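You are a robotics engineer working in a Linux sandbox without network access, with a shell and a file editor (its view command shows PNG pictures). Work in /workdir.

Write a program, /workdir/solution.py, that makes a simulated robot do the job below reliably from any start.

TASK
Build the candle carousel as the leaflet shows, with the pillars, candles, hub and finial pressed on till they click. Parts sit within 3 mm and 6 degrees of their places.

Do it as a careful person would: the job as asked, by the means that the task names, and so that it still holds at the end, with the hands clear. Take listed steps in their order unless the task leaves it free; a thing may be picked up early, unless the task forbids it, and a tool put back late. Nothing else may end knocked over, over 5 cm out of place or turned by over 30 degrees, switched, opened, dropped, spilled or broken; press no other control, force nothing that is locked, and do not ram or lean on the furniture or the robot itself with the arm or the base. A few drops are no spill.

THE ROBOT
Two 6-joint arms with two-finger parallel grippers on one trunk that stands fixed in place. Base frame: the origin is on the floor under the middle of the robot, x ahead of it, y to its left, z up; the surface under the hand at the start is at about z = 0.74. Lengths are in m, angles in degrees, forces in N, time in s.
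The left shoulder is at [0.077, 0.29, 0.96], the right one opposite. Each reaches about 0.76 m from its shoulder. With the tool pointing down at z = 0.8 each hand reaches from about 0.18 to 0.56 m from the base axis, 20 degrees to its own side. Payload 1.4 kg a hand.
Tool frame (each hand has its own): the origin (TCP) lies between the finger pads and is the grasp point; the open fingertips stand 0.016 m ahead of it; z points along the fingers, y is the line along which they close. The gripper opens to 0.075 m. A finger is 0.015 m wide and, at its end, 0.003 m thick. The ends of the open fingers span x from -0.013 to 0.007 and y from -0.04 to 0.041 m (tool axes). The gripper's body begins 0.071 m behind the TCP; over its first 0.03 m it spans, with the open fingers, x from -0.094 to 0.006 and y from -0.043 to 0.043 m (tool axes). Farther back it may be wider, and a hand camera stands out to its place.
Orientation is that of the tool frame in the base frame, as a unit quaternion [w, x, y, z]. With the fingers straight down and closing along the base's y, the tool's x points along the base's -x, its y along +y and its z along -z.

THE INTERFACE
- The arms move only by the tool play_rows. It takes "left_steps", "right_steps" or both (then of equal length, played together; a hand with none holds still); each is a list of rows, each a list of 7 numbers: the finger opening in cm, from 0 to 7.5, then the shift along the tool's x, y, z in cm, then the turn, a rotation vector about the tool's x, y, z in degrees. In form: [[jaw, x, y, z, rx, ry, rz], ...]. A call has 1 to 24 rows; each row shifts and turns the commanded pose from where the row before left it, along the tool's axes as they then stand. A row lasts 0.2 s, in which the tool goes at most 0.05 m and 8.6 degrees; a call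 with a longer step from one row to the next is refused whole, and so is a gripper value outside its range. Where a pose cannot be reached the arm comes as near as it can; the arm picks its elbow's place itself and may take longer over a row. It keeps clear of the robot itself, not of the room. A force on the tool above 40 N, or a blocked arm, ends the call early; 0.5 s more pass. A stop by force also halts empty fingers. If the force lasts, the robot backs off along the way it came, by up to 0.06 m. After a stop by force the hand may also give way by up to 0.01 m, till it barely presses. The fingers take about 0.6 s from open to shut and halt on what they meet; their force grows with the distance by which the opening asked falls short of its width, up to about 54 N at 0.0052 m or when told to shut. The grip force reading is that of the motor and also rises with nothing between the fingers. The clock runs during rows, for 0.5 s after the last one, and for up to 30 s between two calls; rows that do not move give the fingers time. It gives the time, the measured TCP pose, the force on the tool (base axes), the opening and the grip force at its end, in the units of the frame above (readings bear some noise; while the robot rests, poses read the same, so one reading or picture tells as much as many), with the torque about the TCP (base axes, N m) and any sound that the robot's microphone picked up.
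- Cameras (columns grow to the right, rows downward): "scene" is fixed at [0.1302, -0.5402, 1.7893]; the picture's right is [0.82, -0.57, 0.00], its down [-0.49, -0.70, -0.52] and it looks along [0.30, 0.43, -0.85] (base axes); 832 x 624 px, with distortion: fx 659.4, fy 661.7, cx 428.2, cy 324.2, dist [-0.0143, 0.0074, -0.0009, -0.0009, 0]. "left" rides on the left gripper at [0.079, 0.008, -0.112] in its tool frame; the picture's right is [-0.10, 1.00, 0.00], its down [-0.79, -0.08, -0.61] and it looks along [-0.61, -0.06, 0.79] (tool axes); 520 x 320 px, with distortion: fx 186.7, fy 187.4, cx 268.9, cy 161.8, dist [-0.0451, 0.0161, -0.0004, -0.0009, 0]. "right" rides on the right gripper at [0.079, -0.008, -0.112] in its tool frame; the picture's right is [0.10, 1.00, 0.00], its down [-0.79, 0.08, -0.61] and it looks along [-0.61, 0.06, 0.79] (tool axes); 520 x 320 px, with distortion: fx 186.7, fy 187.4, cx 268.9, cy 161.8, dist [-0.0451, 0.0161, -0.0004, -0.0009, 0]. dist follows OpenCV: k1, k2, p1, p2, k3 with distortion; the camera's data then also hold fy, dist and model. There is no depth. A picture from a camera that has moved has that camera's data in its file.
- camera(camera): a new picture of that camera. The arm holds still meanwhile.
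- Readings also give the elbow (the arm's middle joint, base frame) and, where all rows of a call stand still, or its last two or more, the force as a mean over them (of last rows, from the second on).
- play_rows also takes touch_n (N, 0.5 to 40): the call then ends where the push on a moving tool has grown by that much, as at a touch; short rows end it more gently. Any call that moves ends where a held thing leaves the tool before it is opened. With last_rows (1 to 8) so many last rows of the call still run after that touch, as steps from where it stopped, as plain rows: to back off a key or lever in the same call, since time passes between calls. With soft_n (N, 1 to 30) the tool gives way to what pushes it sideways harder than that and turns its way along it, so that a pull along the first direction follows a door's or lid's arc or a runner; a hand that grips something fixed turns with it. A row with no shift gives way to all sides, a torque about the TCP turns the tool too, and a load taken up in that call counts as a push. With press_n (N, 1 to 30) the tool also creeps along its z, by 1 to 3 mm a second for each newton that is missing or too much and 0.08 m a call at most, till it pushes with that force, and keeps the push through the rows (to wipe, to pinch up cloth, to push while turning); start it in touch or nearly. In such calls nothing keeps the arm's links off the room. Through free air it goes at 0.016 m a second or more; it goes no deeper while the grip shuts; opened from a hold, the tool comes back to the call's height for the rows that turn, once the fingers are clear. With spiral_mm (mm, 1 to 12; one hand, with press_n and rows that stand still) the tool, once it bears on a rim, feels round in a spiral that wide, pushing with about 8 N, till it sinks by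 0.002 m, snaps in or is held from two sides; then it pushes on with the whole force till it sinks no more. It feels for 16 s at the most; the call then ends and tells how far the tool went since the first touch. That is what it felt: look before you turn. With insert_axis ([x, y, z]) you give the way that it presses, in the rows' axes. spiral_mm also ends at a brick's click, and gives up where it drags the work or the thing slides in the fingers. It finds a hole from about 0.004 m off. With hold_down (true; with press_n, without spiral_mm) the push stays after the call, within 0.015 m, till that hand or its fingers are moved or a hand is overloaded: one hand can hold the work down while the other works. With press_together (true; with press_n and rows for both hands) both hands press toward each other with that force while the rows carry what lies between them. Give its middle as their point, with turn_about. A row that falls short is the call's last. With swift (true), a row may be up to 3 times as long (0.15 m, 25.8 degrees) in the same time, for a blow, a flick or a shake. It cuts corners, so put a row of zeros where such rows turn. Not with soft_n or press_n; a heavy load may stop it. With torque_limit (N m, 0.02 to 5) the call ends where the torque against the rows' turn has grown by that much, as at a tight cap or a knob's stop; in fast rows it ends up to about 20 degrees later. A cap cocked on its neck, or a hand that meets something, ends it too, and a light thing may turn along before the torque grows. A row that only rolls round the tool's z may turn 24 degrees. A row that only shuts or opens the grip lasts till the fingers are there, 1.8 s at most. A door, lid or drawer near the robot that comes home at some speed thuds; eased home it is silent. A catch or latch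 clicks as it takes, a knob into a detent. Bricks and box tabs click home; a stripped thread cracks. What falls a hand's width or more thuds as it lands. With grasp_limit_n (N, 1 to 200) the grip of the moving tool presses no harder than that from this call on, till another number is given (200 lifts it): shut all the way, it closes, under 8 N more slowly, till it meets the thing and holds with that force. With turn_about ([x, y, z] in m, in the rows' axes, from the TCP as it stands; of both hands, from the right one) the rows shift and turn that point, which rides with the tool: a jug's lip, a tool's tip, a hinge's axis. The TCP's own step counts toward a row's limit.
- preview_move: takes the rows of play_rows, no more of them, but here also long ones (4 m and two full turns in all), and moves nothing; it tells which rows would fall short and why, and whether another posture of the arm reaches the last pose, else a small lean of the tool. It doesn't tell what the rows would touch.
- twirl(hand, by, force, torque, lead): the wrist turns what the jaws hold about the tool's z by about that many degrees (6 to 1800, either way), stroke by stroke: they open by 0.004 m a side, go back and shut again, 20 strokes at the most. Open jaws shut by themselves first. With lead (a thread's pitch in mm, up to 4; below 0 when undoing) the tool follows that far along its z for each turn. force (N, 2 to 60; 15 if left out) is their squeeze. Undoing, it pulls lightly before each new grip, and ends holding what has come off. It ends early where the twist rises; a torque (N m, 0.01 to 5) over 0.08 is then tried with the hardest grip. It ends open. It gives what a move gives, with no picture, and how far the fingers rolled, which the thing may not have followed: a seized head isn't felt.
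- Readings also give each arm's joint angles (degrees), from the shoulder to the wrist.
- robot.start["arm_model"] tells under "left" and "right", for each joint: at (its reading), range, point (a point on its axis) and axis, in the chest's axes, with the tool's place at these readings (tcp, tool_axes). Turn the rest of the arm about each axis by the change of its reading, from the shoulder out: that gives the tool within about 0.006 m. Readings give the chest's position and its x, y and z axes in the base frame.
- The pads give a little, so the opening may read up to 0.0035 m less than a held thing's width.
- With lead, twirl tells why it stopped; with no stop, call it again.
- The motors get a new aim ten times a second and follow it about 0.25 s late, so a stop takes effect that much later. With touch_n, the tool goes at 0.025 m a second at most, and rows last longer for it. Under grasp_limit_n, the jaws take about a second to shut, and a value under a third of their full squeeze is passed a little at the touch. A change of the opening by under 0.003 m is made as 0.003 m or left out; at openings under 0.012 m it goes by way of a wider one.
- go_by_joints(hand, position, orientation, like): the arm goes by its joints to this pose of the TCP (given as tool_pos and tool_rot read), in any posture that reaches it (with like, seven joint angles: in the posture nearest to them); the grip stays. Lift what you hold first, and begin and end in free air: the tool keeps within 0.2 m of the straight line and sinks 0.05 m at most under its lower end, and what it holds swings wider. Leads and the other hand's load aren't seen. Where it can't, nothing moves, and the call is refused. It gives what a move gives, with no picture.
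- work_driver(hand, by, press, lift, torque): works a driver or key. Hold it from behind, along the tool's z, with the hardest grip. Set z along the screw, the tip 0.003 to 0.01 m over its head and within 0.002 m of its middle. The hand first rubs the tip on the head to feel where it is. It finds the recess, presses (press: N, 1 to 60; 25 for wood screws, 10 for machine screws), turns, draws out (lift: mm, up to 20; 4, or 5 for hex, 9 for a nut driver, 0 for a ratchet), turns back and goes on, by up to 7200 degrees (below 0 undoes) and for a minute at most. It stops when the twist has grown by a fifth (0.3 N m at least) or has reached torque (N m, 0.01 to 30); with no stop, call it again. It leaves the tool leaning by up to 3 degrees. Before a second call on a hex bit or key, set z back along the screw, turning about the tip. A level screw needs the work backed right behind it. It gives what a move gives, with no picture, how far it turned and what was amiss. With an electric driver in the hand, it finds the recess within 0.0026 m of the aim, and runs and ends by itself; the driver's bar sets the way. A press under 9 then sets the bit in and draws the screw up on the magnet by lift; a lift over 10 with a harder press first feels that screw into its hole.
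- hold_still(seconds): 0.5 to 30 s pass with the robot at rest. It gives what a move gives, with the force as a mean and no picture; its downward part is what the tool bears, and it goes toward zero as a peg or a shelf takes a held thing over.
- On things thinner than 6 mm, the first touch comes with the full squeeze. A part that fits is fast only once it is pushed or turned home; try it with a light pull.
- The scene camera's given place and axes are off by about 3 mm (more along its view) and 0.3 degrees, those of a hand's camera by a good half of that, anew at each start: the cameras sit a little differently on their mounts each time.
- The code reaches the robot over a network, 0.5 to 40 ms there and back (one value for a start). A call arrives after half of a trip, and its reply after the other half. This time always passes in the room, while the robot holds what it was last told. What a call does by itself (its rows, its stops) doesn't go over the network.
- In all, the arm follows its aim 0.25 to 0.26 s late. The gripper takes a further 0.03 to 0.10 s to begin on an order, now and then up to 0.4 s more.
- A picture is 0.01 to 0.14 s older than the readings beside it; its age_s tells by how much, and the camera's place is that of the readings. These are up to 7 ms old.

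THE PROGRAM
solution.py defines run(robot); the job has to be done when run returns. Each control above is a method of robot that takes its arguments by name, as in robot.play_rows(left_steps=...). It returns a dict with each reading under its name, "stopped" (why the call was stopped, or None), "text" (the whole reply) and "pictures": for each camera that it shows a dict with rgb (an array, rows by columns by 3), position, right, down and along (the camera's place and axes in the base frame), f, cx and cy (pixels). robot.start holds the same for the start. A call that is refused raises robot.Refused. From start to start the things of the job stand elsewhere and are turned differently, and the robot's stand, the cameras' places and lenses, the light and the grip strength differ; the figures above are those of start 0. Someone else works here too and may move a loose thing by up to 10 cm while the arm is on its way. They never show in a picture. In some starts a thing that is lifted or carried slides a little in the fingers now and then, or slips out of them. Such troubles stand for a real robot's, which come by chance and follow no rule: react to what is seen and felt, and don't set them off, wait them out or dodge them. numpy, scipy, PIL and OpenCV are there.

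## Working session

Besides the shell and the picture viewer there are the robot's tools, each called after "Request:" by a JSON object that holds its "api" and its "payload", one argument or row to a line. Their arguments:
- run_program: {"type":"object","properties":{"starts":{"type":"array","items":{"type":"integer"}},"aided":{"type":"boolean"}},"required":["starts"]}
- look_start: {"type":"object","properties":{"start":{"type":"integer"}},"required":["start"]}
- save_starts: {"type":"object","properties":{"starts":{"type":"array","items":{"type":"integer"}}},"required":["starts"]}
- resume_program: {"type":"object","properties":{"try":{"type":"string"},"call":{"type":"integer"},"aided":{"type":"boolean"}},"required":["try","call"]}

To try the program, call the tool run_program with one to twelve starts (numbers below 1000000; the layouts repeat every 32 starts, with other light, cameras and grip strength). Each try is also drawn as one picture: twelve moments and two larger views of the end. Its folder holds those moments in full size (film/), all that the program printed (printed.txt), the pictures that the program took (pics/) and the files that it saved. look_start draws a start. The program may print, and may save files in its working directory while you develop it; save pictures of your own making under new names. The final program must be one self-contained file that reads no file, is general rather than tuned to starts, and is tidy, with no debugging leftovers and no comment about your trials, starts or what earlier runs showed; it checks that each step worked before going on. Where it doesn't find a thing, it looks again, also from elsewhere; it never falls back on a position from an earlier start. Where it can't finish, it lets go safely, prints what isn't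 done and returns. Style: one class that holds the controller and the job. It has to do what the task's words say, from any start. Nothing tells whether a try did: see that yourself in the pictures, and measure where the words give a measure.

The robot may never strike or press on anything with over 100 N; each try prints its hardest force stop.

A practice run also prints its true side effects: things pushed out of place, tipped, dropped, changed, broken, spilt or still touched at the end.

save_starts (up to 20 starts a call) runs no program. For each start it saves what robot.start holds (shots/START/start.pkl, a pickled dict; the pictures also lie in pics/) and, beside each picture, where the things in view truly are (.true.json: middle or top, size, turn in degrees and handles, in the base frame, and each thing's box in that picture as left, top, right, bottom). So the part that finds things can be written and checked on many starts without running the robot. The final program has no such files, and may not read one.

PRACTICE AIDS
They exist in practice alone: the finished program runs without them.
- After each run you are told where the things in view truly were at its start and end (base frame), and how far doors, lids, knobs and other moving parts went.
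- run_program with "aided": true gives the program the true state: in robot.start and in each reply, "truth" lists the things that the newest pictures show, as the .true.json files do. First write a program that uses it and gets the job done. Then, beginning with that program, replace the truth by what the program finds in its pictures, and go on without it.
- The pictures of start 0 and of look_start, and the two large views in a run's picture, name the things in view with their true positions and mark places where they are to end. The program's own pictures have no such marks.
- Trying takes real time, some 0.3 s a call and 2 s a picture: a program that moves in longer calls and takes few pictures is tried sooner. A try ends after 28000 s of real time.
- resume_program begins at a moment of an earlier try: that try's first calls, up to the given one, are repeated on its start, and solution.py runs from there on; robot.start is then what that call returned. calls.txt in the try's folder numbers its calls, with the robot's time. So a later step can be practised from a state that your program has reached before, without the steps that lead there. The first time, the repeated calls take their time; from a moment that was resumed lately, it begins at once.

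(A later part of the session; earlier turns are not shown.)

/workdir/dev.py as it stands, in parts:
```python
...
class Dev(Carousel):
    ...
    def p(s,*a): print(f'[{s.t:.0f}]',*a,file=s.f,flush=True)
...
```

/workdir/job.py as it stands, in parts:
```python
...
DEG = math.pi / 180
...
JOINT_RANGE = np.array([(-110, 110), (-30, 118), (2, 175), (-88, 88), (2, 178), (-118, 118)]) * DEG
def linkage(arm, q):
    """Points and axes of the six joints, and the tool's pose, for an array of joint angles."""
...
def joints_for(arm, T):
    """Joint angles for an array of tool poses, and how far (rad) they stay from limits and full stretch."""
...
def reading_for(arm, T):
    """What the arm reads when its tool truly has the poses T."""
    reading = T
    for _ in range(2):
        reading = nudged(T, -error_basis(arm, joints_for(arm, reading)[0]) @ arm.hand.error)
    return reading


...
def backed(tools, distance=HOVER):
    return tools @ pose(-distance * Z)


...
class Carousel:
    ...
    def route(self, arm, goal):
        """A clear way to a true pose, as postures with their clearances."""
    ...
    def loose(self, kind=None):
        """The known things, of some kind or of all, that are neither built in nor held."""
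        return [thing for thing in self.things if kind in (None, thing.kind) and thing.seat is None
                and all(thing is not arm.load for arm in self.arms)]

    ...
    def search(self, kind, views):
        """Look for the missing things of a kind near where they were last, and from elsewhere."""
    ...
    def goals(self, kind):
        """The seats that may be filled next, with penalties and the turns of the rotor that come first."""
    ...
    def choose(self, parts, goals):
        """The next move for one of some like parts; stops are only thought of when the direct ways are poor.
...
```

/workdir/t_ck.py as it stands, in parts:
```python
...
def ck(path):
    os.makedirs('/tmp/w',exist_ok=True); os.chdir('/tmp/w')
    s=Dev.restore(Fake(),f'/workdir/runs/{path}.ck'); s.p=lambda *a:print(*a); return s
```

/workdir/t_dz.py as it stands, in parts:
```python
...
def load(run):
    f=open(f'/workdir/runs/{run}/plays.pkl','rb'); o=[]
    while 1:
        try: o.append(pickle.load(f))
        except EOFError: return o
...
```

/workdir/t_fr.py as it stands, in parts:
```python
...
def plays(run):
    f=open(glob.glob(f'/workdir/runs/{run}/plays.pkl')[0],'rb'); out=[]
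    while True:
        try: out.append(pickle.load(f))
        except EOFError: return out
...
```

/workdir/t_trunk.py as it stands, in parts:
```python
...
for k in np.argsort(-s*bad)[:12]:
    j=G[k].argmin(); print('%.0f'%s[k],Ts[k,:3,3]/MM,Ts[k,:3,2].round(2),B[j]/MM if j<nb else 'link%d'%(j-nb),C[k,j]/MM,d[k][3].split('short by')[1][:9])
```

```bash
cd /workdir; cat dev.py | head -150; ls
```

```text
"""development helpers: logging subclass, overlays"""
import sys,os,time,pickle; sys.path.insert(0,'/workdir')
from job import *
np.set_printoptions(precision=1,suppress=True,linewidth=190)
def draw(view,things,scale=2,crop=None,only=None,col=(0,255,255)):
    im=cv2.resize(np.clip(view.image[...,::-1],0,255).astype(np.uint8),None,fx=scale,fy=scale,interpolation=cv2.INTER_CUBIC)
    eye=view.T[:3,3]; solids=[(t.shape,t.T) for t in things]
    for t,(sh,T) in zip(things,solids):
        if only is not None and t not in only: continue
        p,_=outline_points(sh,apply(inv(T),eye)); p=apply(T,p)
        uv=project(view,p); ok=in_picture(view,uv)
        if not ok.any(): continue
        p=p[ok];uv=uv[ok]
        dep=cast(solids,eye,unit(p-eye))[0]
        for u in uv[dep>np.linalg.norm(p-eye,axis=1)-1e-3]:
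            x,y=np.round((u+0.5)*scale-0.5).astype(int); im[y:y+1+(scale>4),x:x+1+(scale>4)]=col
    if crop is not None:
        x,y,w=crop; pad=int(w*scale)+2
        im=cv2.copyMakeBorder(im,pad,pad,pad,pad,0); x0=int((np.clip(x,0,view.image.shape[1])-w/2)*scale)+pad;y0=int((np.clip(y,0,view.image.shape[0])-w/2)*scale)+pad
        im=im[y0:y0+int(w*scale),x0:x0+int(w*scale)]
    return im
def tile(ims,cols,out='/workdir/v/m.png'):
    h=max(i.shape[0] for i in ims);w=max(i.shape[1] for i in ims);rows=(len(ims)+cols-1)//cols
    M=np.zeros((rows*h,cols*w,3),np.uint8)
    for k,i in enumerate(ims): M[k//cols*h:k//cols*h+i.shape[0],k%cols*w:k%cols*w+i.shape[1]]=i
    cv2.imwrite(out,M)
def extra(r):
    std=('t:','left_','right_','chest','left joints','right joints')
    return ' | '.join(l for l in r['text'].split('\n') if l and not l.startswith(std) and (not l.startswith('stops so') or r['stopped']))
def mm(d): return np.r_[d[:3]/MM,d[3:]/DEG]
class Counted:
    def __init__(s,r): s.r=r; s.calls=0; s.start=r.start; s.Refused=r.Refused; s.spent=0
    def __getattr__(s,n):
        f=getattr(s.r,n)
        def g(*a,**k):
            s.calls+=1; t=time.time()
            try:
                s.last=f(*a,**k); return s.last
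            finally: s.spent+=time.time()-t
        return g
class _P(pickle.Pickler):
    def persistent_id(s,o):
        if isinstance(o,Shape):
            for k,v in _shapes().items():
                if v is o: return k
class _U(pickle.Unpickler):
    def persistent_load(s,k): return _shapes()[k]
def _shapes(): return {**SHAPES,'f0':FINGER_SHAPES[0],'f1':FINGER_SHAPES[1],'palm':PALM_SHAPE,'trunk':TRUNK_SHAPE}
class Halt(Exception): pass
MAXTROUBLE,MAXREAL,STOPAT=36,3600,()
class Dev(Carousel):
    def checkpoint(s,name):
        d={k:v for k,v in s.__dict__.items() if k not in('robot','f','last','survey','tried')}; d['tried']=[]; d['calls']=s.robot.calls
        _P(open(f'{name}.ck','wb')).dump(d); s.p('CHECKPOINT',name,'call',s.robot.calls,'real %.0f robot %.0f'%(time.time()-s.t0,s.robot.spent))
    @classmethod
    def restore(c,robot,path):
        s=c.__new__(c); s.__dict__.update(_U(open(path,'rb')).load()); s.robot=Counted(robot); s.robot.calls=s.calls; s.troubles=0; s.__dict__.setdefault('setbacks',0)
        if 'pressings' not in s.__dict__:
            s.pressings={t:(.1 if t.kind=='pillar' else 1.5) for t in s.kit if t.seat}
            for k,(h,ps,dp,f) in SEATS.items():
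                for p,at in zip(s.seats[k],ps): p.at,p.depth,p.force=at,dp,f; p.__dict__.pop('clicks',None)
        s.__dict__.setdefault('snaps',s.__dict__.get('clicks',0)); s.__dict__.setdefault('pops',0); s.__dict__.setdefault('served',set()); s.__dict__.setdefault('patience',15)
        for a in s.arms: a.force=np.zeros(3); a.__dict__.setdefault('sure',True)
        if not any(t.kind=='trunk' for t in s.robot_parts): s.robot_parts.append(Frame(pose(),None,'trunk',TRUNK_SHAPE))
        s.__dict__.setdefault('casts',dict.fromkeys(('scene','left','right'),np.array([115.,130,106])))
        for k,v in dict(rates={},surveyed=True,inspected=False,time=0,restless=set(),homes=set(),attempt=pose(),failures=[]).items(): s.__dict__.setdefault(k,v)
        for k,(h,ps,dp,f) in SEATS.items():
            for p,at in zip(s.seats[k],ps): p.at,p.depth,p.force=at,dp,f
        s.f=open('log.txt','w'); s.t0=time.time(); os.makedirs('looks',exist_ok=True)
        seen=set()
        def walk(o):
            if id(o) in seen: return
            seen.add(id(o))
            if isinstance(o,Frame) and len(o.rows): o.error=s.state[o.rows[0]:o.rows[-1]+1]
            if isinstance(o,(list,tuple,set)): [walk(x) for x in o]
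            elif isinstance(o,dict): [walk(x) for x in list(o.values())+list(o)]
            elif hasattr(o,'__dataclass_fields__') and not isinstance(o,Shape): [walk(x) for x in vars(o).values()]
        walk([v for k,v in s.__dict__.items() if k not in('robot','f')])
        if int(os.path.basename(os.path.dirname(path))[:3])<27:
            for a in s.arms:
                for j in ((0,5) if a.name=='left' else (4,)):
                    k=a.hand.rows[j]; s.state[k]*=-1; s.covariance[k]*=-1; s.covariance[:,k]*=-1
                a.hand.basis=error_basis(a,a.joints)
        return s
    verbose=True
    def __init__(s,robot):
        s.f=open('log.txt','w'); s.n=0; s.t0=time.time(); s.t=0; os.makedirs('looks',exist_ok=True)
        super().__init__(Counted(robot))
    def note(s,*a):
        if a[0]=='STEP':
            s.f.write('\n'); s.checkpoint('c%d'%s.robot.calls); s.tried=[]
        s.p('  ',*a)
        s.troubles=getattr(s,'troubles',0)+(a[0] in('TROUBLE','REPRESS'))
        if s.troubles>MAXTROUBLE or time.time()-s.t0>MAXREAL or a[0]=='STEP' and a[1] in STOPAT or os.path.exists('/workdir/STOP'): raise Halt(a)
    def p(s,*a): print(f'[{s.t:.0f}]',*a,file=s.f,flush=True)
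    def play(s,arm,targets,**o):
        try: ok=super().play(arm,targets,**o); r=s.robot.last
        except Trouble:
            r=s.robot.last; s.p('HELD UP',r['stopped'],extra(r),arm.hand.T[:3,3]/MM,r[arm.name+'_ft_force']); raise
        s.t=r['t']; s.last=r
        pickle.dump((arm.name,arm.foot,arm.command,arm.hand.anchor,arm.hand.T,r[arm.name+'_ft_force'],r[arm.name+'_ft_torque'],r['t'],bool(o)),open('plays.pkl','ab'))
        if s.verbose or extra(r): s.p(' play',arm.name[0],len(targets),o or '','at',arm.hand.T[:3,3]/MM,'w',round(arm.opening/MM,1),extra(r)[:200])
        return ok
    def rate(s,arm,tools,jaw,solids,place=None,own=(),ease=0,rise=HOVER):
        c=super().rate(arm,tools,jaw,solids,place,own,ease,rise)
        if tools.ndim==2 and ease>=1 and np.isinf(c):
            both=np.stack([tools,backed(tools),raised(tools,rise)]); q=joints_for(arm,both)[0]; ce,ra=body_balls(arm,q,hand_balls(jaw))
            s.p('WHY lowest %.1f'%(((tools[2,:3]@HAND_BALLS[:,:3].T+tools[2,3]-HAND_BALLS[:,3]).min()-TABLE_Z)/MM),'slack',joints_for(arm,both)[1]/DEG,joints_for(arm,reading_for(arm,both))[1]/DEG,'table',clearance(ce,ra,[],0.5)/MM,[(np.round(T[:3,3],3).tolist(),(clearance(ce,ra,[(sh,T)],0.5)/MM).round(1).tolist()) for sh,T in solids if (clearance(ce,ra,[(sh,T)],0.5)<np.minimum(clearance(ce,ra,[],0.5)-1e-4,3*MM)).any()],tools[:3,3]/MM,tools[:3,2].round(2).tolist(),tools[:3,1].round(2).tolist())
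        return c
    def picture(s,arm=None):
        v=super().picture(arm); s.n+=1; v.cache['n']=s.n; return v
    def snap(s,v,tag=''):
        th=s.things+s.robot_parts
        pickle.dump(dict(image=np.clip(v.image,0,255).astype(np.uint8),K=v.K,dist=v.dist,T=v.T,tag=tag,things=[(t.kind,t.T) for t in th],hands=[a.hand.T for a in s.arms]),open(f'looks/{v.cache["n"]:03d}.pkl','wb'))
    def align(s,v):
        arm=next((a for a in s.arms if a.camera is v.camera),None); before=arm.hand.T if arm else s.scene.T; t=time.time()
        super().align(v); f=v.cache['found']
        s.p('LOOK',v.cache['n'],arm.name if arm else 'scene','moved',mm(gap(before,arm.hand.T if arm else s.scene.T)),'%.2fs'%(time.time()-t),' '.join('%s %.2f/%d'%(o.thing.kind[:4],*agreement([o])) for o in f if len(o.points)>15 and (agreement([o])[0]<.55 or arm and o.thing is arm.load)))
        s.snap(v); return v
def load_look(path):
    d=pickle.load(open(path,'rb')); v=View(d['image'].astype(np.float32),d['K'],d['dist'],Frame(d['T'])); th=[];k=0
    for kind,T in d['things']:
        sh=FINGER_SHAPES[k%2] if kind=='finger' else PALM_SHAPE if kind=='palm' else TRUNK_SHAPE if kind=='trunk' else SHAPES[kind]; k+=kind=='finger'
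        th.append(Frame(T,None,kind,sh))
    return v,th,d
RESUME
__pycache__
build.py
calib0.pkl
calib1.pkl
collect.py
colours.py
data
dev.py
devshapes.py
ed.py
exp.py
exp_catch.py
exp_drag.py
exp_flip.py
exp_pinch.py
exp_press.py
exp_trunk.py
exp_walk.py
explib.py
final.py
final_v56.py
finalize.py
job.py
kin.py
lg.sh
mkworld.py
mock.py
mont.py
moves.py
old
params.json
pics
play.pkl
pops.py
probe.pkl
probe2.pkl
prof.py
rect.py
runs
shapefit.py
shots
show.py
slide_cases
sol_dev.py
sol_mix.py
solution.py
src
src_v46
src_v49
src_v50
src_v52
src_v53
src_v55
src_v56
src_v64
src_v70
start0
t3.py
t4.py
t5.py
t6.py
t7.py
t8.py
t9.py
t_a.py
t_at.py
t_b.py
t_blk.py
t_blk2.py
t_ck.py
t_cls.py
t_cov.py
t_det.py
t_dn.py
t_drag.py
t_dz.py
t_far.py
t_fr.py
t_goal.py
t_h.py
t_k.py
t_load.py
t_mock.py
t_pf.py
t_pick.py
t_pick2.py
t_pin.py
t_pl.py
t_plan.py
t_press.py
t_rake.py
t_rep.py
t_risk.py
t_rod.py
t_rp.py
t_rt.py
t_slide.py
t_tab.py
t_tq.py
t_tr4.py
t_tr5.py
t_tree.py
t_tree2.py
t_tree3.py
t_trunk.py
t_view.py
t_walk.py
t_walk2.py
t_walk3.py
t_walk4.py
t_walk5.py
t_why.py
t_x.py
t_y.py
topview.py
trunk.pkl
v
world0.pkl
```

```bash
cd /workdir; export OMP_NUM_THREADS=1; cat t_ck.py; cat > t_j.py <<'E'
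from t_ck import *
import glob
for c in sorted(glob.glob('runs/070_start220/c*.ck'),key=lambda p:int(p.split('/c')[-1][:-3])):
    n=int(c.split('/c')[-1][:-3])
    if n<760: continue
    s=ck(c[5:-3]); a=s.arms[1]
    print(n,a.joints/DEG,joints_for(a,a.hand.anchor)[0]/DEG,joints_for(a,a.hand.T)[0]/DEG)
print(s.robot.start['arm_model']['right'] if hasattr(s.robot,'start') else '')
E
python3 t_j.py; python3 -c "
import pickle,glob
d=pickle.load(open(glob.glob('shots/*/start.pkl')[0],'rb')); print(d['arm_model']['right']['range'],d['arm_model']['right']['at'])"
```

```text
"""load a checkpoint offline: from t_ck import *; s=ck('043_start9/c893')"""
from dev import *
class Fake:
    start=None; Refused=Exception
def ck(path):
    os.makedirs('/tmp/w',exist_ok=True); os.chdir('/tmp/w')
    s=Dev.restore(Fake(),f'/workdir/runs/{path}.ck'); s.p=lambda *a:print(*a); return s
763 [-58.4  -7.   74.5  60.1  88.9  -2. ] [-58.3  -7.   74.4  60.2  88.9  -2. ] [-55.4  -5.1  75.3  64.7  89.4   0.1]
787 [  8.3  29.7 107.1  21.8  90.6  -0.7] [  8.3  29.7 107.1  21.9  90.5  -0.8] [  6.4  34.3 101.8  29.8  89.1  -2.7]
789 [  8.4  29.8 107.1  21.8  90.6  -0.7] [  8.4  29.8 107.   21.9  90.6  -0.7] [  6.5  34.4 101.8  29.9  89.2  -2.7]
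791 [  8.4  29.8 107.2  21.8  90.6  -0.7] [  8.3  29.8 107.   21.9  90.6  -0.8] [  6.5  34.4 101.8  29.9  89.2  -2.7]
793 [  8.4  29.8 107.2  21.8  90.6  -0.7] [  8.3  29.8 107.1  21.9  90.6  -0.7] [  6.5  34.3 101.8  29.8  89.2  -2.7]
795 [  8.3  29.8 107.2  21.8  90.6  -0.7] [  8.3  29.8 107.   22.   90.6  -0.8] [  6.5  34.3 101.8  29.8  89.2  -2.7]
797 [  8.3  29.7 107.2  21.8  90.6  -0.7] [  8.3  29.7 107.2  21.8  90.6  -0.8] [  6.4  34.2 102.   29.7  89.2  -2.8]
799 [  8.3  29.7 107.2  21.8  90.6  -0.7] [  8.3  29.7 107.2  21.8  90.6  -0.8] [  6.4  34.2 102.   29.7  89.2  -2.8]
801 [  8.3  29.6 107.3  21.8  90.6  -0.7] [  8.3  29.6 107.3  21.8  90.6  -0.8] [  6.4  34.1 102.1  29.7  89.2  -2.8]
820 [ 68.1  40.8  88.1  37.3  88.4 -19.2] [ 68.1  40.7  88.1  37.3  88.5 -19.2] [ 64.2  42.4  88.5  43.7  86.9 -23.7]
824 [ 70.9  77.2  16.5  77.1  95.2 -15.3] [ 70.9  76.6  17.7  76.4  95.1 -15.4] [ 67.6  75.5  23.6  79.5  94.1 -19. ]
829 [ 17.7  22.8  33.6  79.7 104.1  -4.2] [ 17.7  22.8  33.4  79.9 104.2  -4.2] [ 15.5  28.1  27.6  87.4 101.8  -6.7]
833 [33.3 16.1 71.  80.7 93.2 79.2] [33.3 16.1 70.9 80.7 93.3 79.1] [30.3 19.7 68.3 87.2 92.4 76. ]
837 [-60.4  10.2  33.2  83.5  94.1 -11.6] [-60.3  10.5  32.6  83.8  94.4 -11.4] [-57.3  11.5  34.7  88.2  94.9  -9.4]
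847 [-58.1  -6.9  73.8  64.7  89.3  -2.3] [-58.   -6.8  73.6  64.8  89.4  -2.3] [-55.   -4.9  74.5  69.2  89.8  -0.1]
850 [-58.1  -6.9  73.9  64.7  89.3  -2.3] [-58.   -6.9  73.7  64.7  89.4  -2.4] [-55.   -4.9  74.6  69.2  89.8  -0.1]
855 [ 72.8  58.7  36.2  78.7  89.9 -14.3] [ 72.8  59.1  35.5  79.2  89.9 -14.3] [ 69.4  58.7  39.9  83.3  89.1 -17.9]
859 [ 66.8  68.8  24.1  73.5  76.7 -24. ] [ 66.8  69.4  23.   74.1  76.7 -24. ] [ 63.4  72.4  20.6  82.4  75.6 -27.6]
864 [ 68.6  61.2  19.1  75.3  80.4 -16.4] [ 68.6  61.1  19.1  75.2  80.4 -16.4] [ 65.3  60.7  23.8  79.8  78.8 -20. ]
869 [ 63.7  49.7  28.2  78.1  82.2 -13.2] [ 63.6  49.9  27.8  78.3  82.1 -13.3] [ 60.3  50.8  29.6  84.2  80.5 -16.9]
874 [  5.9  28.9  34.2  77.3  94.  -11.7] [  5.9  29.   33.9  77.4  93.9 -11.8] [  4.4  41.4  13.8  92.6  92.  -13.5]
913 [ 19.4   6.2 125.2 -27.6  32.4 -20.1] [ 19.4   6.1 125.2 -27.5  32.4 -20.1] [ 16.6  11.5 121.  -19.2  28.9 -22.5]
931 [-58.1  -6.9  74.2  60.4  88.8  -2.9] [-58.   -7.   74.2  60.3  88.8  -2.9] [-55.   -5.   74.9  64.8  89.5  -0.8]
938 [42.9  3.3 89.8 49.  94.6  6.2] [42.9  3.3 89.8 48.9 94.7  6.2] [39.   5.8 89.4 54.3 91.9  2.2]
[[-148.0, 173.0], [-88.0, 118.0], [0.0, 0.0], [2.0, 175.0], [-88.0, 88.0], [2.0, 178.0], [-118.0, 118.0]] [17.41, 15.34, 0.0, 90.71, 73.81, 89.65, 17.4]Traceback (most recent call last):
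  File "/workdir/t_j.py", line 8, in <module>
    print(s.robot.start['arm_model']['right'] if hasattr(s.robot,'start') else '')
          ~~~~~~~~~~~~~^^^^^^^^^^^^^
TypeError: 'NoneType' object is not subscriptable
```

```bash
cd /workdir; export OMP_NUM_THREADS=1; cat > t_j.py <<'E'
from t_ck import *
f=open('/workdir/runs/070_start220/plays.pkl','rb'); P=[]
try:
    while 1: P.append(pickle.load(f))
except EOFError: pass
s=ck('070_start220/c820'); a=s.arms[1]
for n,foot,cmd,anc,T,F,M,t,o in P:
    if 1110<t<1350 and n=='right': print('%.0f'%t,'cmd',cmd[:3,3]/MM,cmd[:3,2],'anc',anc[:3,3]/MM,'q',joints_for(a,anc)[0]/DEG,'qc',joints_for(a,cmd)[0]/DEG,'F',np.array(F))
print(a.hand.error[:6]/DEG,a.hand.error[6:10]/DEG)
m=s.choose(s.loose('finial'),s.goals('finial')); print(m.cost,m.arm.name)
g=backed(m.part.T@m.hold); print(g[:3,3]/MM,g[:3,2],joints_for(a,g)[0]/DEG,joints_for(a,reading_for(a,g))[0]/DEG)
a.jaw=JAWS['finial']
q,tr,room=s.route(a,g)
for qq,r in zip(q,room):
    T=linkage(a,qq)[2]; print(qq/DEG,T[:3,3]/MM,joints_for(a,reading_for(a,T))[0]/DEG,joints_for(a,reading_for(a,T))[1]/DEG,round(r/MM))
E
python3 t_j.py
```

```text
1117 cmd [ 472.8 -243.1  809.4] [ 0.2  0.  -1. ] anc [ 473.5 -243.3  812.3] q [ 8.1 37.9 92.1 37.5 90.6 -0.7] qc [ 8.3 38.7 91.5 38.1 90.9 -0.5] F [-4.  -0.9  0.3]
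1119 cmd [ 475.7 -241.8  768.3] [ 0.2  0.  -1. ] anc [ 477.3 -241.   771.9] q [ 8.4 43.5 92.7 31.8 90.8 -0.1] qc [ 8.4 44.  92.8 31.7 90.9 -0.3] F [-1.6 -0.4  0.6]
1120 cmd [ 474.1 -241.8  765.7] [ 0.2  0.  -1. ] anc [ 476.3 -241.7  768.3] q [ 8.4 43.9 92.9 31.4 91.  -0.3] qc [ 8.5 44.1 93.2 31.2 91.1 -0.2] F [1.9 0.6 1. ]
1121 cmd [ 474.1 -241.8  765.7] [ 0.2  0.  -1. ] anc [ 476.1 -241.8  768.1] q [ 8.4 43.9 93.  31.4 91.2 -0.1] qc [ 8.5 44.1 93.2 31.2 91.1 -0.2] F [ 0.6 -0.8  2.1]
1123 cmd [ 476.2 -242.1  808.3] [ 0.2  0.  -1. ] anc [ 474.4 -243.3  803.3] q [ 8.2 40.3 90.3 38.5 91.  -0.3] qc [ 8.4 39.5 90.4 38.3 91.2 -0.1] F [ 1.9  0.1 -2.7]
1131 cmd [231.7 109.7 800.7] [ 0.1  0.2 -1. ] anc [235.1 111.3 802.6] q [ 68.3  43.1  85.7  37.2  88.8 -19.2] qc [ 68.6  43.   86.3  37.1  88.6 -19.2] F [0.5 0.4 1.5]
1134 cmd [231.8 109.6 778.8] [ 0.1  0.3 -1. ] anc [234.1 111.5 779.8] q [ 68.3  44.5  89.   31.4  88.4 -19.1] qc [ 68.5  44.2  89.8  31.   88.5 -19. ] F [ 0.   4.6 -0.6]
1135 cmd [231.  108.9 772.3] [ 0.1  0.2 -1. ] anc [233.1 110.2 776.3] q [ 68.4  44.8  89.3  31.   88.5 -19. ] qc [ 68.5  45.   90.   30.3  88.4 -19.1] F [-1.8 -5.1  4.2]
1136 cmd [231.  108.9 772.3] [ 0.1  0.2 -1. ] anc [232.4 109.7 774.2] q [ 68.4  45.2  89.1  31.2  88.5 -18.9] qc [ 68.5  45.   90.   30.3  88.4 -19.1] F [ 0.2 -0.9  0.7]
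1137 cmd [232.9 104.3 813.9] [ 0.1  0.2 -1. ] anc [232.2 102.6 809.4] q [ 68.1  40.7  88.1  37.3  88.5 -19.2] qc [ 68.1  40.1  88.1  37.3  88.4 -19.2] F [ 0.4 -0.2 -1.9]
1142 cmd [232.  124.3 802.7] [ 0.1 -0.1 -1. ] anc [241.  147.1 796.9] q [ 71.1  75.   27.2  78.5  95.1 -15.3] qc [ 71.3  74.7  27.8  84.1  95.5 -15. ] F [ -3.7 -12.8  -0.5]
1143 cmd [255.6 184.7 820.1] [ 0.1  0.1 -1. ] anc [255.6 184.7 820.1] q [ 70.9  76.6  17.7  76.4  95.1 -15.4] qc [ 70.9  76.6  17.7  76.4  95.1 -15.4] F [ 0.4  1.1 -2.7]
1163 cmd [255.4 185.6 837.3] [ 0.1  0.1 -1. ] anc [255.4 185.6 837.3] q [ 70.7  74.4  18.1  77.1  94.7 -14.5] qc [ 70.7  74.4  18.1  77.1  94.7 -14.5] F [-0.1 -3.3 -3.6]
1165 cmd [257.8 189.  862.2] [ 0.2  0.2 -1. ] anc [257.8 189.  862.2] q [ 70.6  70.3  20.8  75.9  94.8 -14.1] qc [ 70.6  70.3  20.8  75.9  94.8 -14.1] F [ 1.1  2.4 -2.6]
1170 cmd [ 477.  -213.1 1189.7] [ 0.7 -0.  -0.7] anc [ 477.  -213.1 1189.7] q [ 17.7  22.8  33.4  79.9 104.2  -4.2] qc [ 17.7  22.8  33.4  79.9 104.2  -4.2] F [ 2.4  0.2 -2.6]
1191 cmd [ 444.2  -30.  1036.3] [ 0.4  0.1 -0.9] anc [ 399.8  -48.  1020.5] q [32.6 17.5 76.8 65.9 94.9 78. ] qc [32.1 22.4 69.  61.5 96.4 76.6] F [ 1.1 -0.3  1.7]
1192 cmd [ 399.7  -48.6 1060.1] [ 0.3  0.1 -0.9] anc [ 357.5  -64.3 1047.4] q [33.3 16.1 70.9 80.7 93.3 79.1] qc [32.6 20.  64.2 76.1 94.9 77.9] F [-3.4 -3.  -4.6]
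1215 cmd [ 247.5 -599.8 1190.3] [ 0.4 -0.7 -0.6] anc [ 223.8 -610.4 1216.3] q [-60.   -0.4  58.6  71.8  92.2  -8.8] qc [-58.   -7.   74.2  60.5  89.4  -2.1] F [-1.3  3.1 -7. ]
1216 cmd [ 218.5 -620.8 1261. ] [ 0.3 -0.7 -0.6] anc [ 218.5 -620.8 1261. ] q [-60.3  10.5  32.6  83.8  94.4 -11.4] qc [-60.3  10.5  32.6  83.8  94.4 -11.4] F [ 1.7 -0.6  0.1]
1236 cmd [ 247.5 -599.8 1190.3] [ 0.4 -0.7 -0.6] anc [ 239.4 -589.7 1181. ] q [-58.1  -6.9  73.7  64.7  89.6  -2.4] qc [-58.   -7.   74.2  60.5  89.4  -2.1] F [ 0.3  0.5 -3.1]
1281 cmd [231.6 117.5 808.4] [ 0.1  0.  -1. ] anc [219.9 137.6 831.4] q [ 71.7  55.9  55.5  63.9  91.1 -15.3] qc [ 70.3  55.2  62.4  59.6  92.7 -17. ] F [-2.4 -7.3  1.2]
1282 cmd [220.2 136.8 871.3] [ 0.   0.1 -1. ] anc [211.5 154.6 892.1] q [ 72.8  59.1  35.5  79.2  89.9 -14.3] qc [ 71.7  54.8  48.5  72.   91.1 -15.4] F [-2.4 -8.7 -1.5]
1293 cmd [247.6 113.8 805.2] [-0.2  0.  -1. ] anc [232.5 131.3 821.2] q [ 66.   65.9  39.7  76.6  77.7 -24.5] qc [ 64.3  64.4  46.4  72.8  79.8 -26.2] F [ -6.9 -14.2  -1. ]
1295 cmd [250.3 196.5 860.2] [-0.1  0.3 -0.9] anc [250.3 196.5 860.2] q [ 66.8  69.4  23.   74.1  76.7 -24. ] qc [ 66.8  69.4  23.   74.1  76.7 -24. ] F [ -5.  -10.8  -3.9]
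1304 cmd [203.5 205.8 887.5] [-0.1  0.3 -0.9] anc [203.5 205.8 887.5] q [ 71.3  66.5  22.5  76.6  76.4 -18.2] qc [ 71.3  66.5  22.5  76.6  76.4 -18.2] F [-2.3 -5.2 -4.7]
1305 cmd [235.2 213.8 931.9] [-0.1  0.4 -0.9] anc [235.2 213.8 931.9] q [ 69.   63.9  18.   76.   78.7 -16.8] qc [ 69.   63.9  18.   76.   78.7 -16.8] F [-2.8 -7.1 -3.3]
1306 cmd [244.1 211.7 951.8] [-0.   0.4 -0.9] anc [244.1 211.7 951.8] q [ 68.6  61.1  19.1  75.2  80.4 -16.4] qc [ 68.6  61.1  19.1  75.2  80.4 -16.4] F [ 0.   0.6 -2.8]
1314 cmd [258.1 198.7 967.5] [ 0.   0.4 -0.9] anc [258.1 198.7 967.5] q [ 66.8  58.3  21.   75.9  80.9 -15.6] qc [ 66.8  58.3  21.   75.9  80.9 -15.6] F [ 0.9  1.6 -3.3]
1315 cmd [262.9 191.3 977.1] [ 0.   0.4 -0.9] anc [262.9 191.3 977.1] q [ 66.   56.3  22.6  76.1  81.3 -15. ] qc [ 66.   56.3  22.6  76.1  81.3 -15. ] F [ 0.6  2.1 -2.3]
1316 cmd [ 273.5  160.  1003.9] [ 0.1  0.4 -0.9] anc [ 273.5  160.  1003.9] q [ 63.6  49.9  27.8  78.3  82.1 -13.3] qc [ 63.6  49.9  27.8  78.3  82.1 -13.3] F [ 0.3  3.4 -0.2]
1327 cmd [ 507.1 -108.4 1104.3] [ 0.6  0.2 -0.8] anc [ 507.1 -108.4 1104.3] q [ 24.7  35.7  31.9  75.8  91.4 -11.6] qc [ 24.7  35.7  31.9  75.8  91.4 -11.6] F [ 2.8  0.3 -3. ]
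1328 cmd [ 522.4 -176.1 1126.7] [ 0.6  0.1 -0.8] anc [ 522.4 -176.1 1126.7] q [ 17.   32.9  32.1  75.7  92.6 -11.6] qc [ 17.   32.9  32.1  75.7  92.6 -11.6] F [ -6.9  -1.6 -11.7]
1330 cmd [ 518.  -272.9 1143.8] [ 0.6 -0.  -0.8] anc [ 518.  -272.9 1143.8] q [  5.9  29.   33.9  77.4  93.9 -11.8] qc [  5.9  29.   33.9  77.4  93.9 -11.8] F [-6.  -1.4 -9.8]
1339 cmd [ 489.4 -193.7 1142.3] [ 0.6  0.1 -0.8] anc [ 489.4 -193.7 1142.3] q [ 16.2  26.4  37.3  78.8  92.9 -11.9] qc [ 16.2  26.4  37.3  78.8  92.9 -11.9] F [ -8.9  -2.6 -12.1]
1343 cmd [142.4 105.9 881.2] [-0.1  0.1 -1. ] anc [142.4 105.9 881.2] q [76.9 41.6 69.9 65.6 83.9 -7.8] qc [76.9 41.6 69.9 65.6 83.9 -7.8] F [-0.4 -1.4 -0.9]
1346 cmd [231.6 117.6 808.4] [ 0.1  0.  -1. ] anc [232.  117.  807.9] q [ 70.2  55.2  62.6  59.5  92.6 -17.2] qc [ 70.3  55.3  62.4  59.6  92.7 -17.1] F [-3.7 -9.7  0.5]
1348 cmd [231.6 113.2 767.5] [ 0.1  0.  -1. ] anc [231.2 113.8 767.9] q [ 70.2  57.7  67.4  52.2  92.8 -17.1] qc [ 70.2  57.7  67.5  52.1  92.9 -17. ] F [1.1 2.1 0.6]
1349 cmd [231.6 113.2 767.5] [ 0.1  0.  -1. ] anc [231.4 112.3 766.8] q [ 70.2  57.8  67.6  52.2  93.  -17. ] qc [ 70.2  57.7  67.5  52.1  92.9 -17. ] F [0.3 0.9 1.3]
[-0.4 -0.4  0.3  7.  -1.7 -0.5] [0.1 0.1 0.7 1.3]
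5.4319912914453 right
[246.8  85.  798.8] [-0.  -0.3 -1. ] [ 67.9  75.   30.7  88.7  95.1 -18.7] [ 71.3  74.7  27.9  84.1  95.5 -15. ]
[ 64.2  42.4  88.5  43.7  86.9 -23.7] [244.   60.8 795.5] [ 68.1  40.7  88.1  37.3  88.5 -19.2] 31.17946189036701 17
[ 64.3  43.4  86.8  45.   87.1 -23.5] [244.7  62.8 795.7] [ 68.2  41.7  86.4  38.7  88.7 -19.1] 30.320037978240777 18
[ 64.4  44.4  85.1  46.3  87.4 -23.4] [245.5  64.8 795.8] [ 68.3  42.7  84.7  40.   88.9 -19. ] 29.460315718129074 19
[ 64.5  45.3  83.4  47.6  87.6 -23.2] [246.2  66.7 795.9] [ 68.4  43.7  83.   41.4  89.1 -18.9] 28.600269096186747 19
[ 64.6  46.3  81.7  49.   87.9 -23.1] [246.8  68.6 796.1] [ 68.5  44.6  81.2  42.7  89.3 -18.8] 27.73986932935728 20
[ 64.7  47.2  80.   50.3  88.1 -22.9] [247.4  70.3 796.2] [ 68.5  45.6  79.5  44.   89.5 -18.6] 26.87908451059434 21
[ 64.9  48.2  78.3  51.6  88.3 -22.8] [248.   72.  796.3] [ 68.6  46.6  77.8  45.4  89.7 -18.5] 26.01787919499444 21
[ 65.   49.2  76.6  52.9  88.6 -22.6] [248.5  73.6 796.4] [ 68.7  47.6  76.1  46.7  89.9 -18.4] 25.156213915298377 22
[ 65.1  50.1  74.9  54.3  88.8 -22.5] [249.   75.1 796.5] [ 68.8  48.5  74.3  48.1  90.1 -18.3] 24.29404461251016 22
[ 65.2  51.1  73.2  55.6  89.1 -22.3] [249.4  76.6 796.6] [ 68.9  49.5  72.6  49.4  90.3 -18.2] 23.43132196394099 23
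[ 65.3  52.   71.5  56.9  89.3 -22.2] [249.8  77.9 796.7] [ 69.   50.5  70.9  50.8  90.5 -18. ] 22.567990586578293 23
[ 65.4  53.   69.8  58.2  89.5 -22.1] [250.1  79.2 796.7] [ 69.1  51.5  69.2  52.1  90.7 -17.9] 21.703988087993853 24
[ 65.5  53.9  68.1  59.6  89.8 -21.9] [250.4  80.4 796.8] [ 69.2  52.5  67.4  53.5  90.9 -17.8] 20.839243929612387 24
[ 65.6  54.9  66.4  60.9  90.  -21.8] [250.7  81.5 796.9] [ 69.2  53.4  65.7  54.8  91.1 -17.7] 19.97367805746694 24
[ 65.7  55.9  64.7  62.2  90.3 -21.6] [250.9  82.6 797. ] [ 69.3  54.4  64.   56.2  91.3 -17.6] 19.10719924273913 25
[ 65.8  56.8  63.   63.5  90.5 -21.5] [251.1  83.5 797.1] [ 69.4  55.4  62.2  57.6  91.5 -17.4] 18.239703057244984 25
[ 66.   57.8  61.3  64.9  90.7 -21.3] [251.2  84.4 797.1] [ 69.5  56.4  60.5  58.9  91.7 -17.3] 17.371069385892778 25
[ 66.1  58.7  59.6  66.2  91.  -21.2] [251.3  85.2 797.2] [ 69.6  57.4  58.8  60.3  92.  -17.2] 16.50115934656292 25
[ 66.2  59.7  57.9  67.5  91.2 -21. ] [251.4  85.9 797.3] [ 69.7  58.3  57.   61.6  92.2 -17.1] 15.629811444237479 25
[ 66.3  60.7  56.2  68.9  91.5 -20.9] [251.4  86.5 797.4] [ 69.8  59.3  55.3  63.   92.4 -16.9] 14.756836725154063 25
[ 66.4  61.6  54.5  70.2  91.7 -20.7] [251.3  87.  797.4] [ 69.9  60.3  53.5  64.4  92.6 -16.8] 13.882012610083985 25
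[ 66.5  62.6  52.8  71.5  91.9 -20.6] [251.3  87.5 797.5] [ 70.   61.3  51.8  65.7  92.8 -16.7] 13.005074960872562 25
[ 66.6  63.5  51.1  72.8  92.2 -20.4] [251.2  87.8 797.6] [ 70.1  62.3  50.   67.1  93.  -16.5] 12.125707751097893 25
[ 66.7  64.5  49.4  74.2  92.4 -20.3] [251.   88.1 797.7] [ 70.2  63.3  48.2  68.5  93.2 -16.4] 11.243529437812196 25
[ 66.8  65.4  47.7  75.5  92.7 -20.1] [250.8  88.2 797.8] [ 70.3  64.3  46.5  69.8  93.4 -16.3] 10.358074713350288 25
[ 66.9  66.4  46.   76.8  92.9 -20. ] [250.6  88.3 797.9] [ 70.4  65.3  44.7  71.2  93.6 -16.2] 9.46876966330134 24
[ 67.1  67.4  44.3  78.1  93.1 -19.8] [250.3  88.3 797.9] [ 70.5  66.3  42.9  72.6  93.8 -16. ] 8.574897309748179 24
[ 67.2  68.3  42.6  79.5  93.4 -19.7] [250.   88.2 798. ] [ 70.6  67.3  41.1  74.   94.1 -15.9] 7.675548789138112 24
[ 67.3  69.3  40.9  80.8  93.6 -19.5] [249.7  88.  798.1] [ 70.7  68.3  39.3  75.4  94.3 -15.8] 6.769552457227472 23
[ 67.4  70.2  39.2  82.1  93.9 -19.4] [249.3  87.8 798.2] [ 70.8  69.4  37.5  76.8  94.5 -15.6] 5.855367955144103 23
[ 67.5  71.2  37.5  83.4  94.1 -19.2] [248.9  87.4 798.3] [ 70.9  70.4  35.6  78.2  94.7 -15.5] 4.930922475932197 22
[ 67.6  72.2  35.8  84.8  94.3 -19.1] [248.4  86.9 798.4] [ 71.   71.4  33.7  79.6  94.9 -15.4] 3.993347191382688 22
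[ 67.7  73.1  34.1  86.1  94.6 -18.9] [247.9  86.4 798.6] [ 71.1  72.5  31.8  81.1  95.1 -15.2] 3.038531218900473 21
[ 67.8  74.1  32.4  87.4  94.8 -18.8] [247.4  85.7 798.7] [ 71.2  73.6  29.9  82.6  95.3 -15.1] 2.060317666054053 21
[ 67.9  75.   30.7  88.7  95.1 -18.7] [246.8  85.  798.8] [ 71.3  74.7  27.9  84.1  95.5 -15. ] 1.04892985513538 20
```

```bash
cd /workdir; export OMP_NUM_THREADS=1; cat > t_j2.py <<'E'
from dev import *
import glob
from types import SimpleNamespace as NS
for d in sorted(glob.glob('runs/0[4-7]*_start*')):
    if not os.path.exists(d+'/plays.pkl'): continue
    f=open(d+'/plays.pkl','rb'); P=[]
    try:
        while 1: P.append(pickle.load(f))
    except EOFError: pass
    for n,foot,cmd,anc,T,F,M,t,o in P:
        a=NS(name=n,foot=foot); qa,qc,qt=(joints_for(a,x)[0] for x in (anc,cmd,T))
        ra=np.minimum(qa-JOINT_RANGE[:,0],JOINT_RANGE[:,1]-qa)/DEG; rt=np.minimum(qt-JOINT_RANGE[:,0],JOINT_RANGE[:,1]-qt)/DEG
        k=np.argmin(np.minimum(ra,rt))
        if min(ra[k],rt[k])<2 and qa[2]>35*DEG and not o: print(d[5:],'%.0f'%t,n,'j',k+1,'read %.1f cmd %.1f true %.1f'%(qa[k]/DEG,qc[k]/DEG,qt[k]/DEG),'lag',(qc-qa)/DEG)
E
python3 t_j2.py > /tmp/j2.txt; wc -l /tmp/j2.txt; awk '{k=$1 $3 $5; if (c[k]++<2) print}' /tmp/j2.txt | head -90
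```

```text
106 /tmp/j2.txt
041_start2 1031 left j 4 read 84.0 cmd 84.7 true 88.1 lag [-0.2  0.5 -0.8  0.7 -0.  -0.3]
043_start11 50 right j 4 read 86.1 cmd 86.2 true 79.8 lag [-0.1 -0.2  0.3  0.  -0.4 -0.5]
049_start8 1250 left j 4 read 87.7 cmd 87.7 true 81.5 lag [0. 0. 0. 0. 0. 0.]
050_start1 965 left j 6 read -113.7 cmd -113.4 true -116.3 lag [-0.1 -0.1  0.3 -0.2 -0.2  0.3]
050_start1 966 left j 6 read -113.6 cmd -113.2 true -116.3 lag [ 0.  -0.2  0.1  0.  -0.3  0.4]
050_start20 231 left j 4 read 74.2 cmd 74.2 true 94.0 lag [-0.2  0.4 -0.1 -0.   0.  -0.3]
050_start27 751 left j 4 read 84.7 cmd 78.6 true 87.6 lag [ 0.1  0.5  0.1 -6.1 -0.  -1.3]
050_start27 752 left j 4 read 85.2 cmd 78.5 true 88.2 lag [ 0.1  0.5  0.6 -6.7  0.1 -1.2]
050_start28 1049 right j 4 read 78.4 cmd 78.4 true 88.6 lag [0.2 0.1 0.7 0.  0.3 0.5]
050_start30 961 left j 4 read 84.1 cmd 84.3 true 88.0 lag [-0.2 -0.1  0.5  0.2 -0.2  0. ]
050_start30 963 left j 6 read 117.0 cmd 117.3 true 113.2 lag [ 0.2 -0.9  0.5 -0.3 -0.1  0.4]
050_start30 964 left j 6 read 117.4 cmd 117.8 true 113.6 lag [ 0.2 -1.3  0.9 -0.7 -0.1  0.4]
052_start70 164 left j 6 read 114.9 cmd 115.2 true 118.0 lag [ 0.4 -0.   0.4 -0.8 -0.3  0.3]
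052_start70 166 left j 6 read 115.9 cmd 115.9 true 118.7 lag [ 0.2  0.  -0.1 -0.  -0.  -0.1]
052_start75 163 right j 4 read 87.9 cmd 87.9 true 79.3 lag [0. 0. 0. 0. 0. 0.]
052_start75 165 right j 4 read 87.3 cmd 87.3 true 78.8 lag [0. 0. 0. 0. 0. 0.]
052_start78 882 left j 6 read 116.2 cmd 116.9 true 120.2 lag [ 0.2  0.3 -0.1  0.2 -0.4  0.7]
052_start78 885 left j 6 read 116.1 cmd 115.5 true 119.9 lag [ 0.   0.2  0.1 -0.1 -0.3 -0.6]
052_start79 183 right j 4 read 87.9 cmd 87.9 true 80.9 lag [0. 0. 0. 0. 0. 0.]
053_start27 888 left j 4 read 83.6 cmd 83.6 true 87.7 lag [-0.2  0.1 -0.1  0.  -0.1 -0.3]
053_start30 1495 left j 6 read -114.3 cmd -114.3 true -119.0 lag [-0.   0.8 -0.4  0.3 -0.3 -0.1]
053_start85 1368 left j 4 read 78.6 cmd 78.6 true 88.9 lag [ 0.1  0.4  0.3  0.  -0.3 -0.1]
057_start102 166 left j 6 read 114.8 cmd 115.0 true 116.9 lag [ 0.2 -0.1  0.2 -0.2 -0.2  0.2]
057_start102 168 left j 6 read 116.1 cmd 116.2 true 118.1 lag [ 0.1 -0.2  0.3 -0.1  0.4  0. ]
062_start2 122 left j 6 read 114.0 cmd 114.3 true 118.1 lag [ 0.1  0.2  0.1 -0.2  0.2  0.2]
062_start2 125 left j 6 read 117.0 cmd 116.7 true 120.7 lag [ 0.1  0.2 -0.2  0.3  0.1 -0.3]
062_start203 99 right j 4 read 86.1 cmd 86.2 true 79.8 lag [ 0.1 -0.3  0.2  0.1 -0.   0.3]
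062_start203 108 right j 4 read 86.2 cmd 86.0 true 77.9 lag [-0.   0.4 -0.2 -0.2 -0.4  0.2]
062_start203 1533 left j 6 read 114.7 cmd 114.4 true 116.7 lag [-0.2  1.5 -0.5 -1.3 -0.7 -0.3]
062_start206 228 right j 4 read 88.0 cmd 88.0 true 82.3 lag [0. 0. 0. 0. 0. 0.]
062_start206 1072 left j 4 read 82.5 cmd 84.4 true 89.0 lag [-0.1  0.9 -0.6  1.9  0.3 -0.2]
062_start206 1085 left j 4 read 79.3 cmd 79.1 true 86.4 lag [ 0.2 -0.3 -0.5 -0.2  0.2  0.1]
062_start215 1157 left j 6 read 115.5 cmd 115.9 true 119.1 lag [ 0.3  0.5 -0.7  0.3 -0.1  0.4]
062_start215 1160 left j 6 read 115.7 cmd 115.6 true 119.4 lag [ 0.1  0.4 -0.2  0.1 -0.1 -0.1]
064_start201 1484 right j 6 read -109.9 cmd -110.2 true -117.0 lag [ 0.3 -0.1  0.5 -0.4 -0.1 -0.3]
064_start201 1486 right j 6 read -111.8 cmd -113.6 true -118.8 lag [-0.1  0.  -0.1  0.1 -0.5 -1.8]
064_start207 207 right j 4 read 87.7 cmd 87.7 true 80.3 lag [0. 0. 0. 0. 0. 0.]
064_start207 254 right j 4 read 87.3 cmd 87.3 true 80.2 lag [0. 0. 0. 0. 0. 0.]
064_start225 1105 left j 6 read -113.3 cmd -113.6 true -116.4 lag [ 0.1  0.6 -0.7  0.4 -0.3 -0.3]
064_start225 1109 left j 6 read -113.3 cmd -113.1 true -116.4 lag [ 0.3  0.1  0.1 -0.1  0.4  0.2]
064_start225 1226 left j 4 read 80.8 cmd 81.1 true 87.0 lag [-0.2  0.5 -0.7  0.4 -0.4  0.2]
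064_start225 1240 left j 4 read 82.4 cmd 82.5 true 88.7 lag [-0.2  0.6 -0.4  0.2  0.1 -0.3]
070_start212 188 left j 4 read 74.7 cmd 75.5 true 88.8 lag [ 0.1  0.6 -0.9  0.8 -0.1  0.3]
070_start220 1339 right j 4 read 78.8 cmd 78.8 true 88.1 lag [0. 0. 0. 0. 0. 0.]
```

```bash
cd /workdir; export OMP_NUM_THREADS=1; cat > t_j3.py <<'E'
from dev import *
import glob,re
from types import SimpleNamespace as NS
for d in sorted(glob.glob('runs/0[3-7]*_start*')):
    if not os.path.exists(d+'/plays.pkl'): continue
    L=[l for l in open(d+'/log.txt') if ' play ' in l]
    if not any('at its end' in l for l in L): continue
    f=open(d+'/plays.pkl','rb'); P=[]
    try:
        while 1: P.append(pickle.load(f))
    except EOFError: pass
    if len(P)!=len(L): print(d,len(P),len(L)); continue
    for l,(n,foot,cmd,anc,T,F,M,t,o) in zip(L,P):
        if 'at its end' in l:
            a=NS(name=n,foot=foot); qa,qt=(joints_for(a,x)[0] for x in (anc,T))
            print(d[5:],'%.0f'%t,n[0],re.search(r'joints? [0-9, and]+',l).group(0),qa/DEG,qt/DEG)
E
python3 t_j3.py | awk '{k=$1; if (c[k]++<3) print}' | head -90
```

```text
runs/040_start0 544 10
runs/041_start5 106 5
runs/043_start14 2856 1
runs/049_start8 631 20
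runs/050_start27 687 23
runs/052_start75 647 13
runs/052_start79 706 10
runs/057_start105 75 1
runs/062_start203 1125 18
runs/062_start206 767 12
runs/064_start207 665 22
runs/070_start220 634 27
```

```bash
cd /workdir; export OMP_NUM_THREADS=1; cat > t_j3.py <<'E'
from dev import *
import glob,re
from types import SimpleNamespace as NS
for d in sorted(glob.glob('runs/0[3-7]*_start*')):
    if not os.path.exists(d+'/plays.pkl'): continue
    L=[l for l in open(d+'/log.txt') if ' play ' in l and 'at its end' in l]
    if not L: continue
    f=open(d+'/plays.pkl','rb'); P=[]
    try:
        while 1: P.append(pickle.load(f))
    except EOFError: pass
    for l in L:
        tt=int(l[1:l.index(']')])
        for n,foot,cmd,anc,T,F,M,t,o in P:
          if abs(t-tt)<=.5 and np.allclose(cmd,anc):
            a=NS(name=n,foot=foot); qa,qt=(joints_for(a,x)[0] for x in (anc,T))
            print(d[5:],'%.0f'%t,n[0],re.search(r'joints? [0-9, and]+',l).group(0),qa/DEG,qt/DEG,l[l.index('short by'):].strip()[:40])
E
python3 t_j3.py | awk '{k=$1; if (c[k]++<4) print}' | head -90
```

```text
040_start0 1163 l joint 4 a [ 26.6  50.   28.6  87.9  76.8 -48.3] [ 27.9  49.1  31.   85.2  77.3 -49. ] short by 0.005 m and 0.0 degrees)
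041_start5 226 r joint 4 a [ 10.   23.   72.   87.5 109.4 -80.4] [  9.5  24.7  69.6  88.9 109.3 -79.8] short by 0.005 m and 0.0 degrees)
041_start5 229 r joint 4 a [  9.9  23.2  71.6  87.8 109.4 -80.4] [  9.4  24.9  69.2  89.2 109.4 -79.8] short by 0.006 m and 0.0 degrees)
041_start5 233 r joint 4 a [ 10.   23.1  71.6  87.8 109.7 -80.3] [  9.5  24.7  69.3  89.2 109.6 -79.7] short by 0.006 m and 0.0 degrees)
041_start5 237 r joint 4 a [  9.9  22.6  71.9  87.6 109.6 -80.5] [  9.4  24.2  69.5  89.  109.6 -80. ] short by 0.006 m and 0.0 degrees)
043_start14 274 r joint 4 a [ 25.6  54.4  13.8  88.   75.4 -30.8] [ 26.1  39.4  42.   71.3  75.3 -28.1] short by 0.004 m and 0.0 degrees)
049_start8 1250 l joint 4 a [23.2 47.3 37.7 87.7 93.9 20.5] [22.2 42.8 46.2 81.5 94.  21.9] short by 0.008 m and 0.0 degrees)
050_start27 762 l joint 4 a [ 56.4  37.1  52.3  87.3 110.3 -97.4] [  55.3   39.3   49.5   90.4  109.7 -100.4] short by 0.007 m and 1.0 degrees)
052_start75 163 r joint 4 a [ 37.2  46.1  52.2  87.9  92.3 -63.7] [ 39.8  42.   59.5  79.3  91.4 -61. ] short by 0.004 m and 5.0 degrees)
052_start75 165 r joint 4 a [ 36.3  44.6  54.2  87.3  92.3 -64.5] [ 38.8  40.5  61.4  78.8  91.4 -61.8] short by 0.01 m and 2.0 degrees)
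052_start75 166 r joint 4 a [ 36.2  44.1  54.1  88.   92.1 -64.7] [ 38.8  40.   61.3  79.5  91.2 -62. ] short by 0.009 m and 0.0 degrees)
052_start79 183 r joint 4 a [17.6 50.7 48.2 87.9 84.2 43.8] [19.4 47.  55.4 80.9 85.7 43.3] short by 0.007 m and 4.0 degrees)
052_start79 1255 r joint 4 a [ 1.9 75.1 26.2 88.  89.8 -5.6] [ 2.9 66.6 43.4 75.8 90.8 -7. ] short by 0.012 m and 0.0 degrees)
057_start105 274 l joint 4 a [-36.4  41.5  55.9  87.9  88.2 100.1] [-37.2  38.2  61.7  82.7  88.5  97.2] short by 0.006 m and 0.0 degrees)
062_start203 1824 r joint 4 a [  0.6  57.2  33.5  88.3  54.  -80. ] [  0.3  47.9  51.   75.5  52.9 -80.9] short by 0.009 m and 0.0 degrees)
062_start203 1825 r joint 4 a [  0.5  55.4  36.5  86.6  53.9 -79.4] [  0.2  46.8  52.5  74.5  52.7 -80.3] short by 0.008 m and 0.0 degrees)
062_start203 1826 r joint 4 a [  0.6  56.3  34.1  88.3  54.  -79.4] [  0.3  47.3  51.1  75.7  52.9 -80.3] short by 0.008 m and 0.0 degrees)
062_start203 1826 r joint 4 a [  0.6  56.3  34.1  88.3  54.  -79.4] [  0.3  47.3  51.1  75.7  52.9 -80.3] short by 0.008 m and 0.0 degrees)
062_start206 228 r joint 4 a [ 2.3 49.7 45.9 88.  80.4 93. ] [ 2.1 46.9 50.8 82.3 80.  94.9] short by 0.011 m and 1.0 degrees)
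064_start207 207 r joint 4 a [17.5 51.5 46.6 87.7 82.8 47.5] [17.1 45.9 56.6 80.3 84.9 44.7] short by 0.008 m and 4.0 degrees)
064_start207 254 r joint 4 a [ 56.8  45.9  49.1  87.3 116.  -60.3] [ 57.8  40.3  59.5  80.2 118.  -61.8] short by 0.009 m and 8.0 degrees)
064_start207 344 r joint 4 a [ 44.1  60.5  35.   87.8 102.3 -90.4] [ 44.4  52.6  50.3  77.5 104.3 -92.6] short by 0.02 m and 0.0 degrees)
064_start207 1274 r joint 4 a [ 65.5  74.3  26.4  88.2  90.  -19.8] [ 66.5  64.5  47.2  74.4  92.2 -21.1] short by 0.006 m and 0.0 degrees)
070_start220 1143 r joint 4 a [ 70.9  76.6  17.7  76.4  95.1 -15.4] [ 67.6  75.5  23.6  79.5  94.1 -19. ] short by 0.012 m and 1.0 degrees)
070_start220 1163 r joint 4 a [ 70.7  74.4  18.1  77.1  94.7 -14.5] [ 67.4  73.1  24.4  80.   93.6 -18.1] short by 0.01 m and 1.0 degrees)
070_start220 1165 r joint 4 a [ 70.6  70.3  20.8  75.9  94.8 -14.1] [ 67.3  69.3  26.4  79.2  93.6 -17.7] short by 0.01 m and 0.0 degrees)
070_start220 1170 r joint 4 a [ 17.7  22.8  33.4  79.9 104.2  -4.2] [ 15.5  28.1  27.6  87.4 101.8  -6.7] short by 0.034 m and 6.0 degrees)
```

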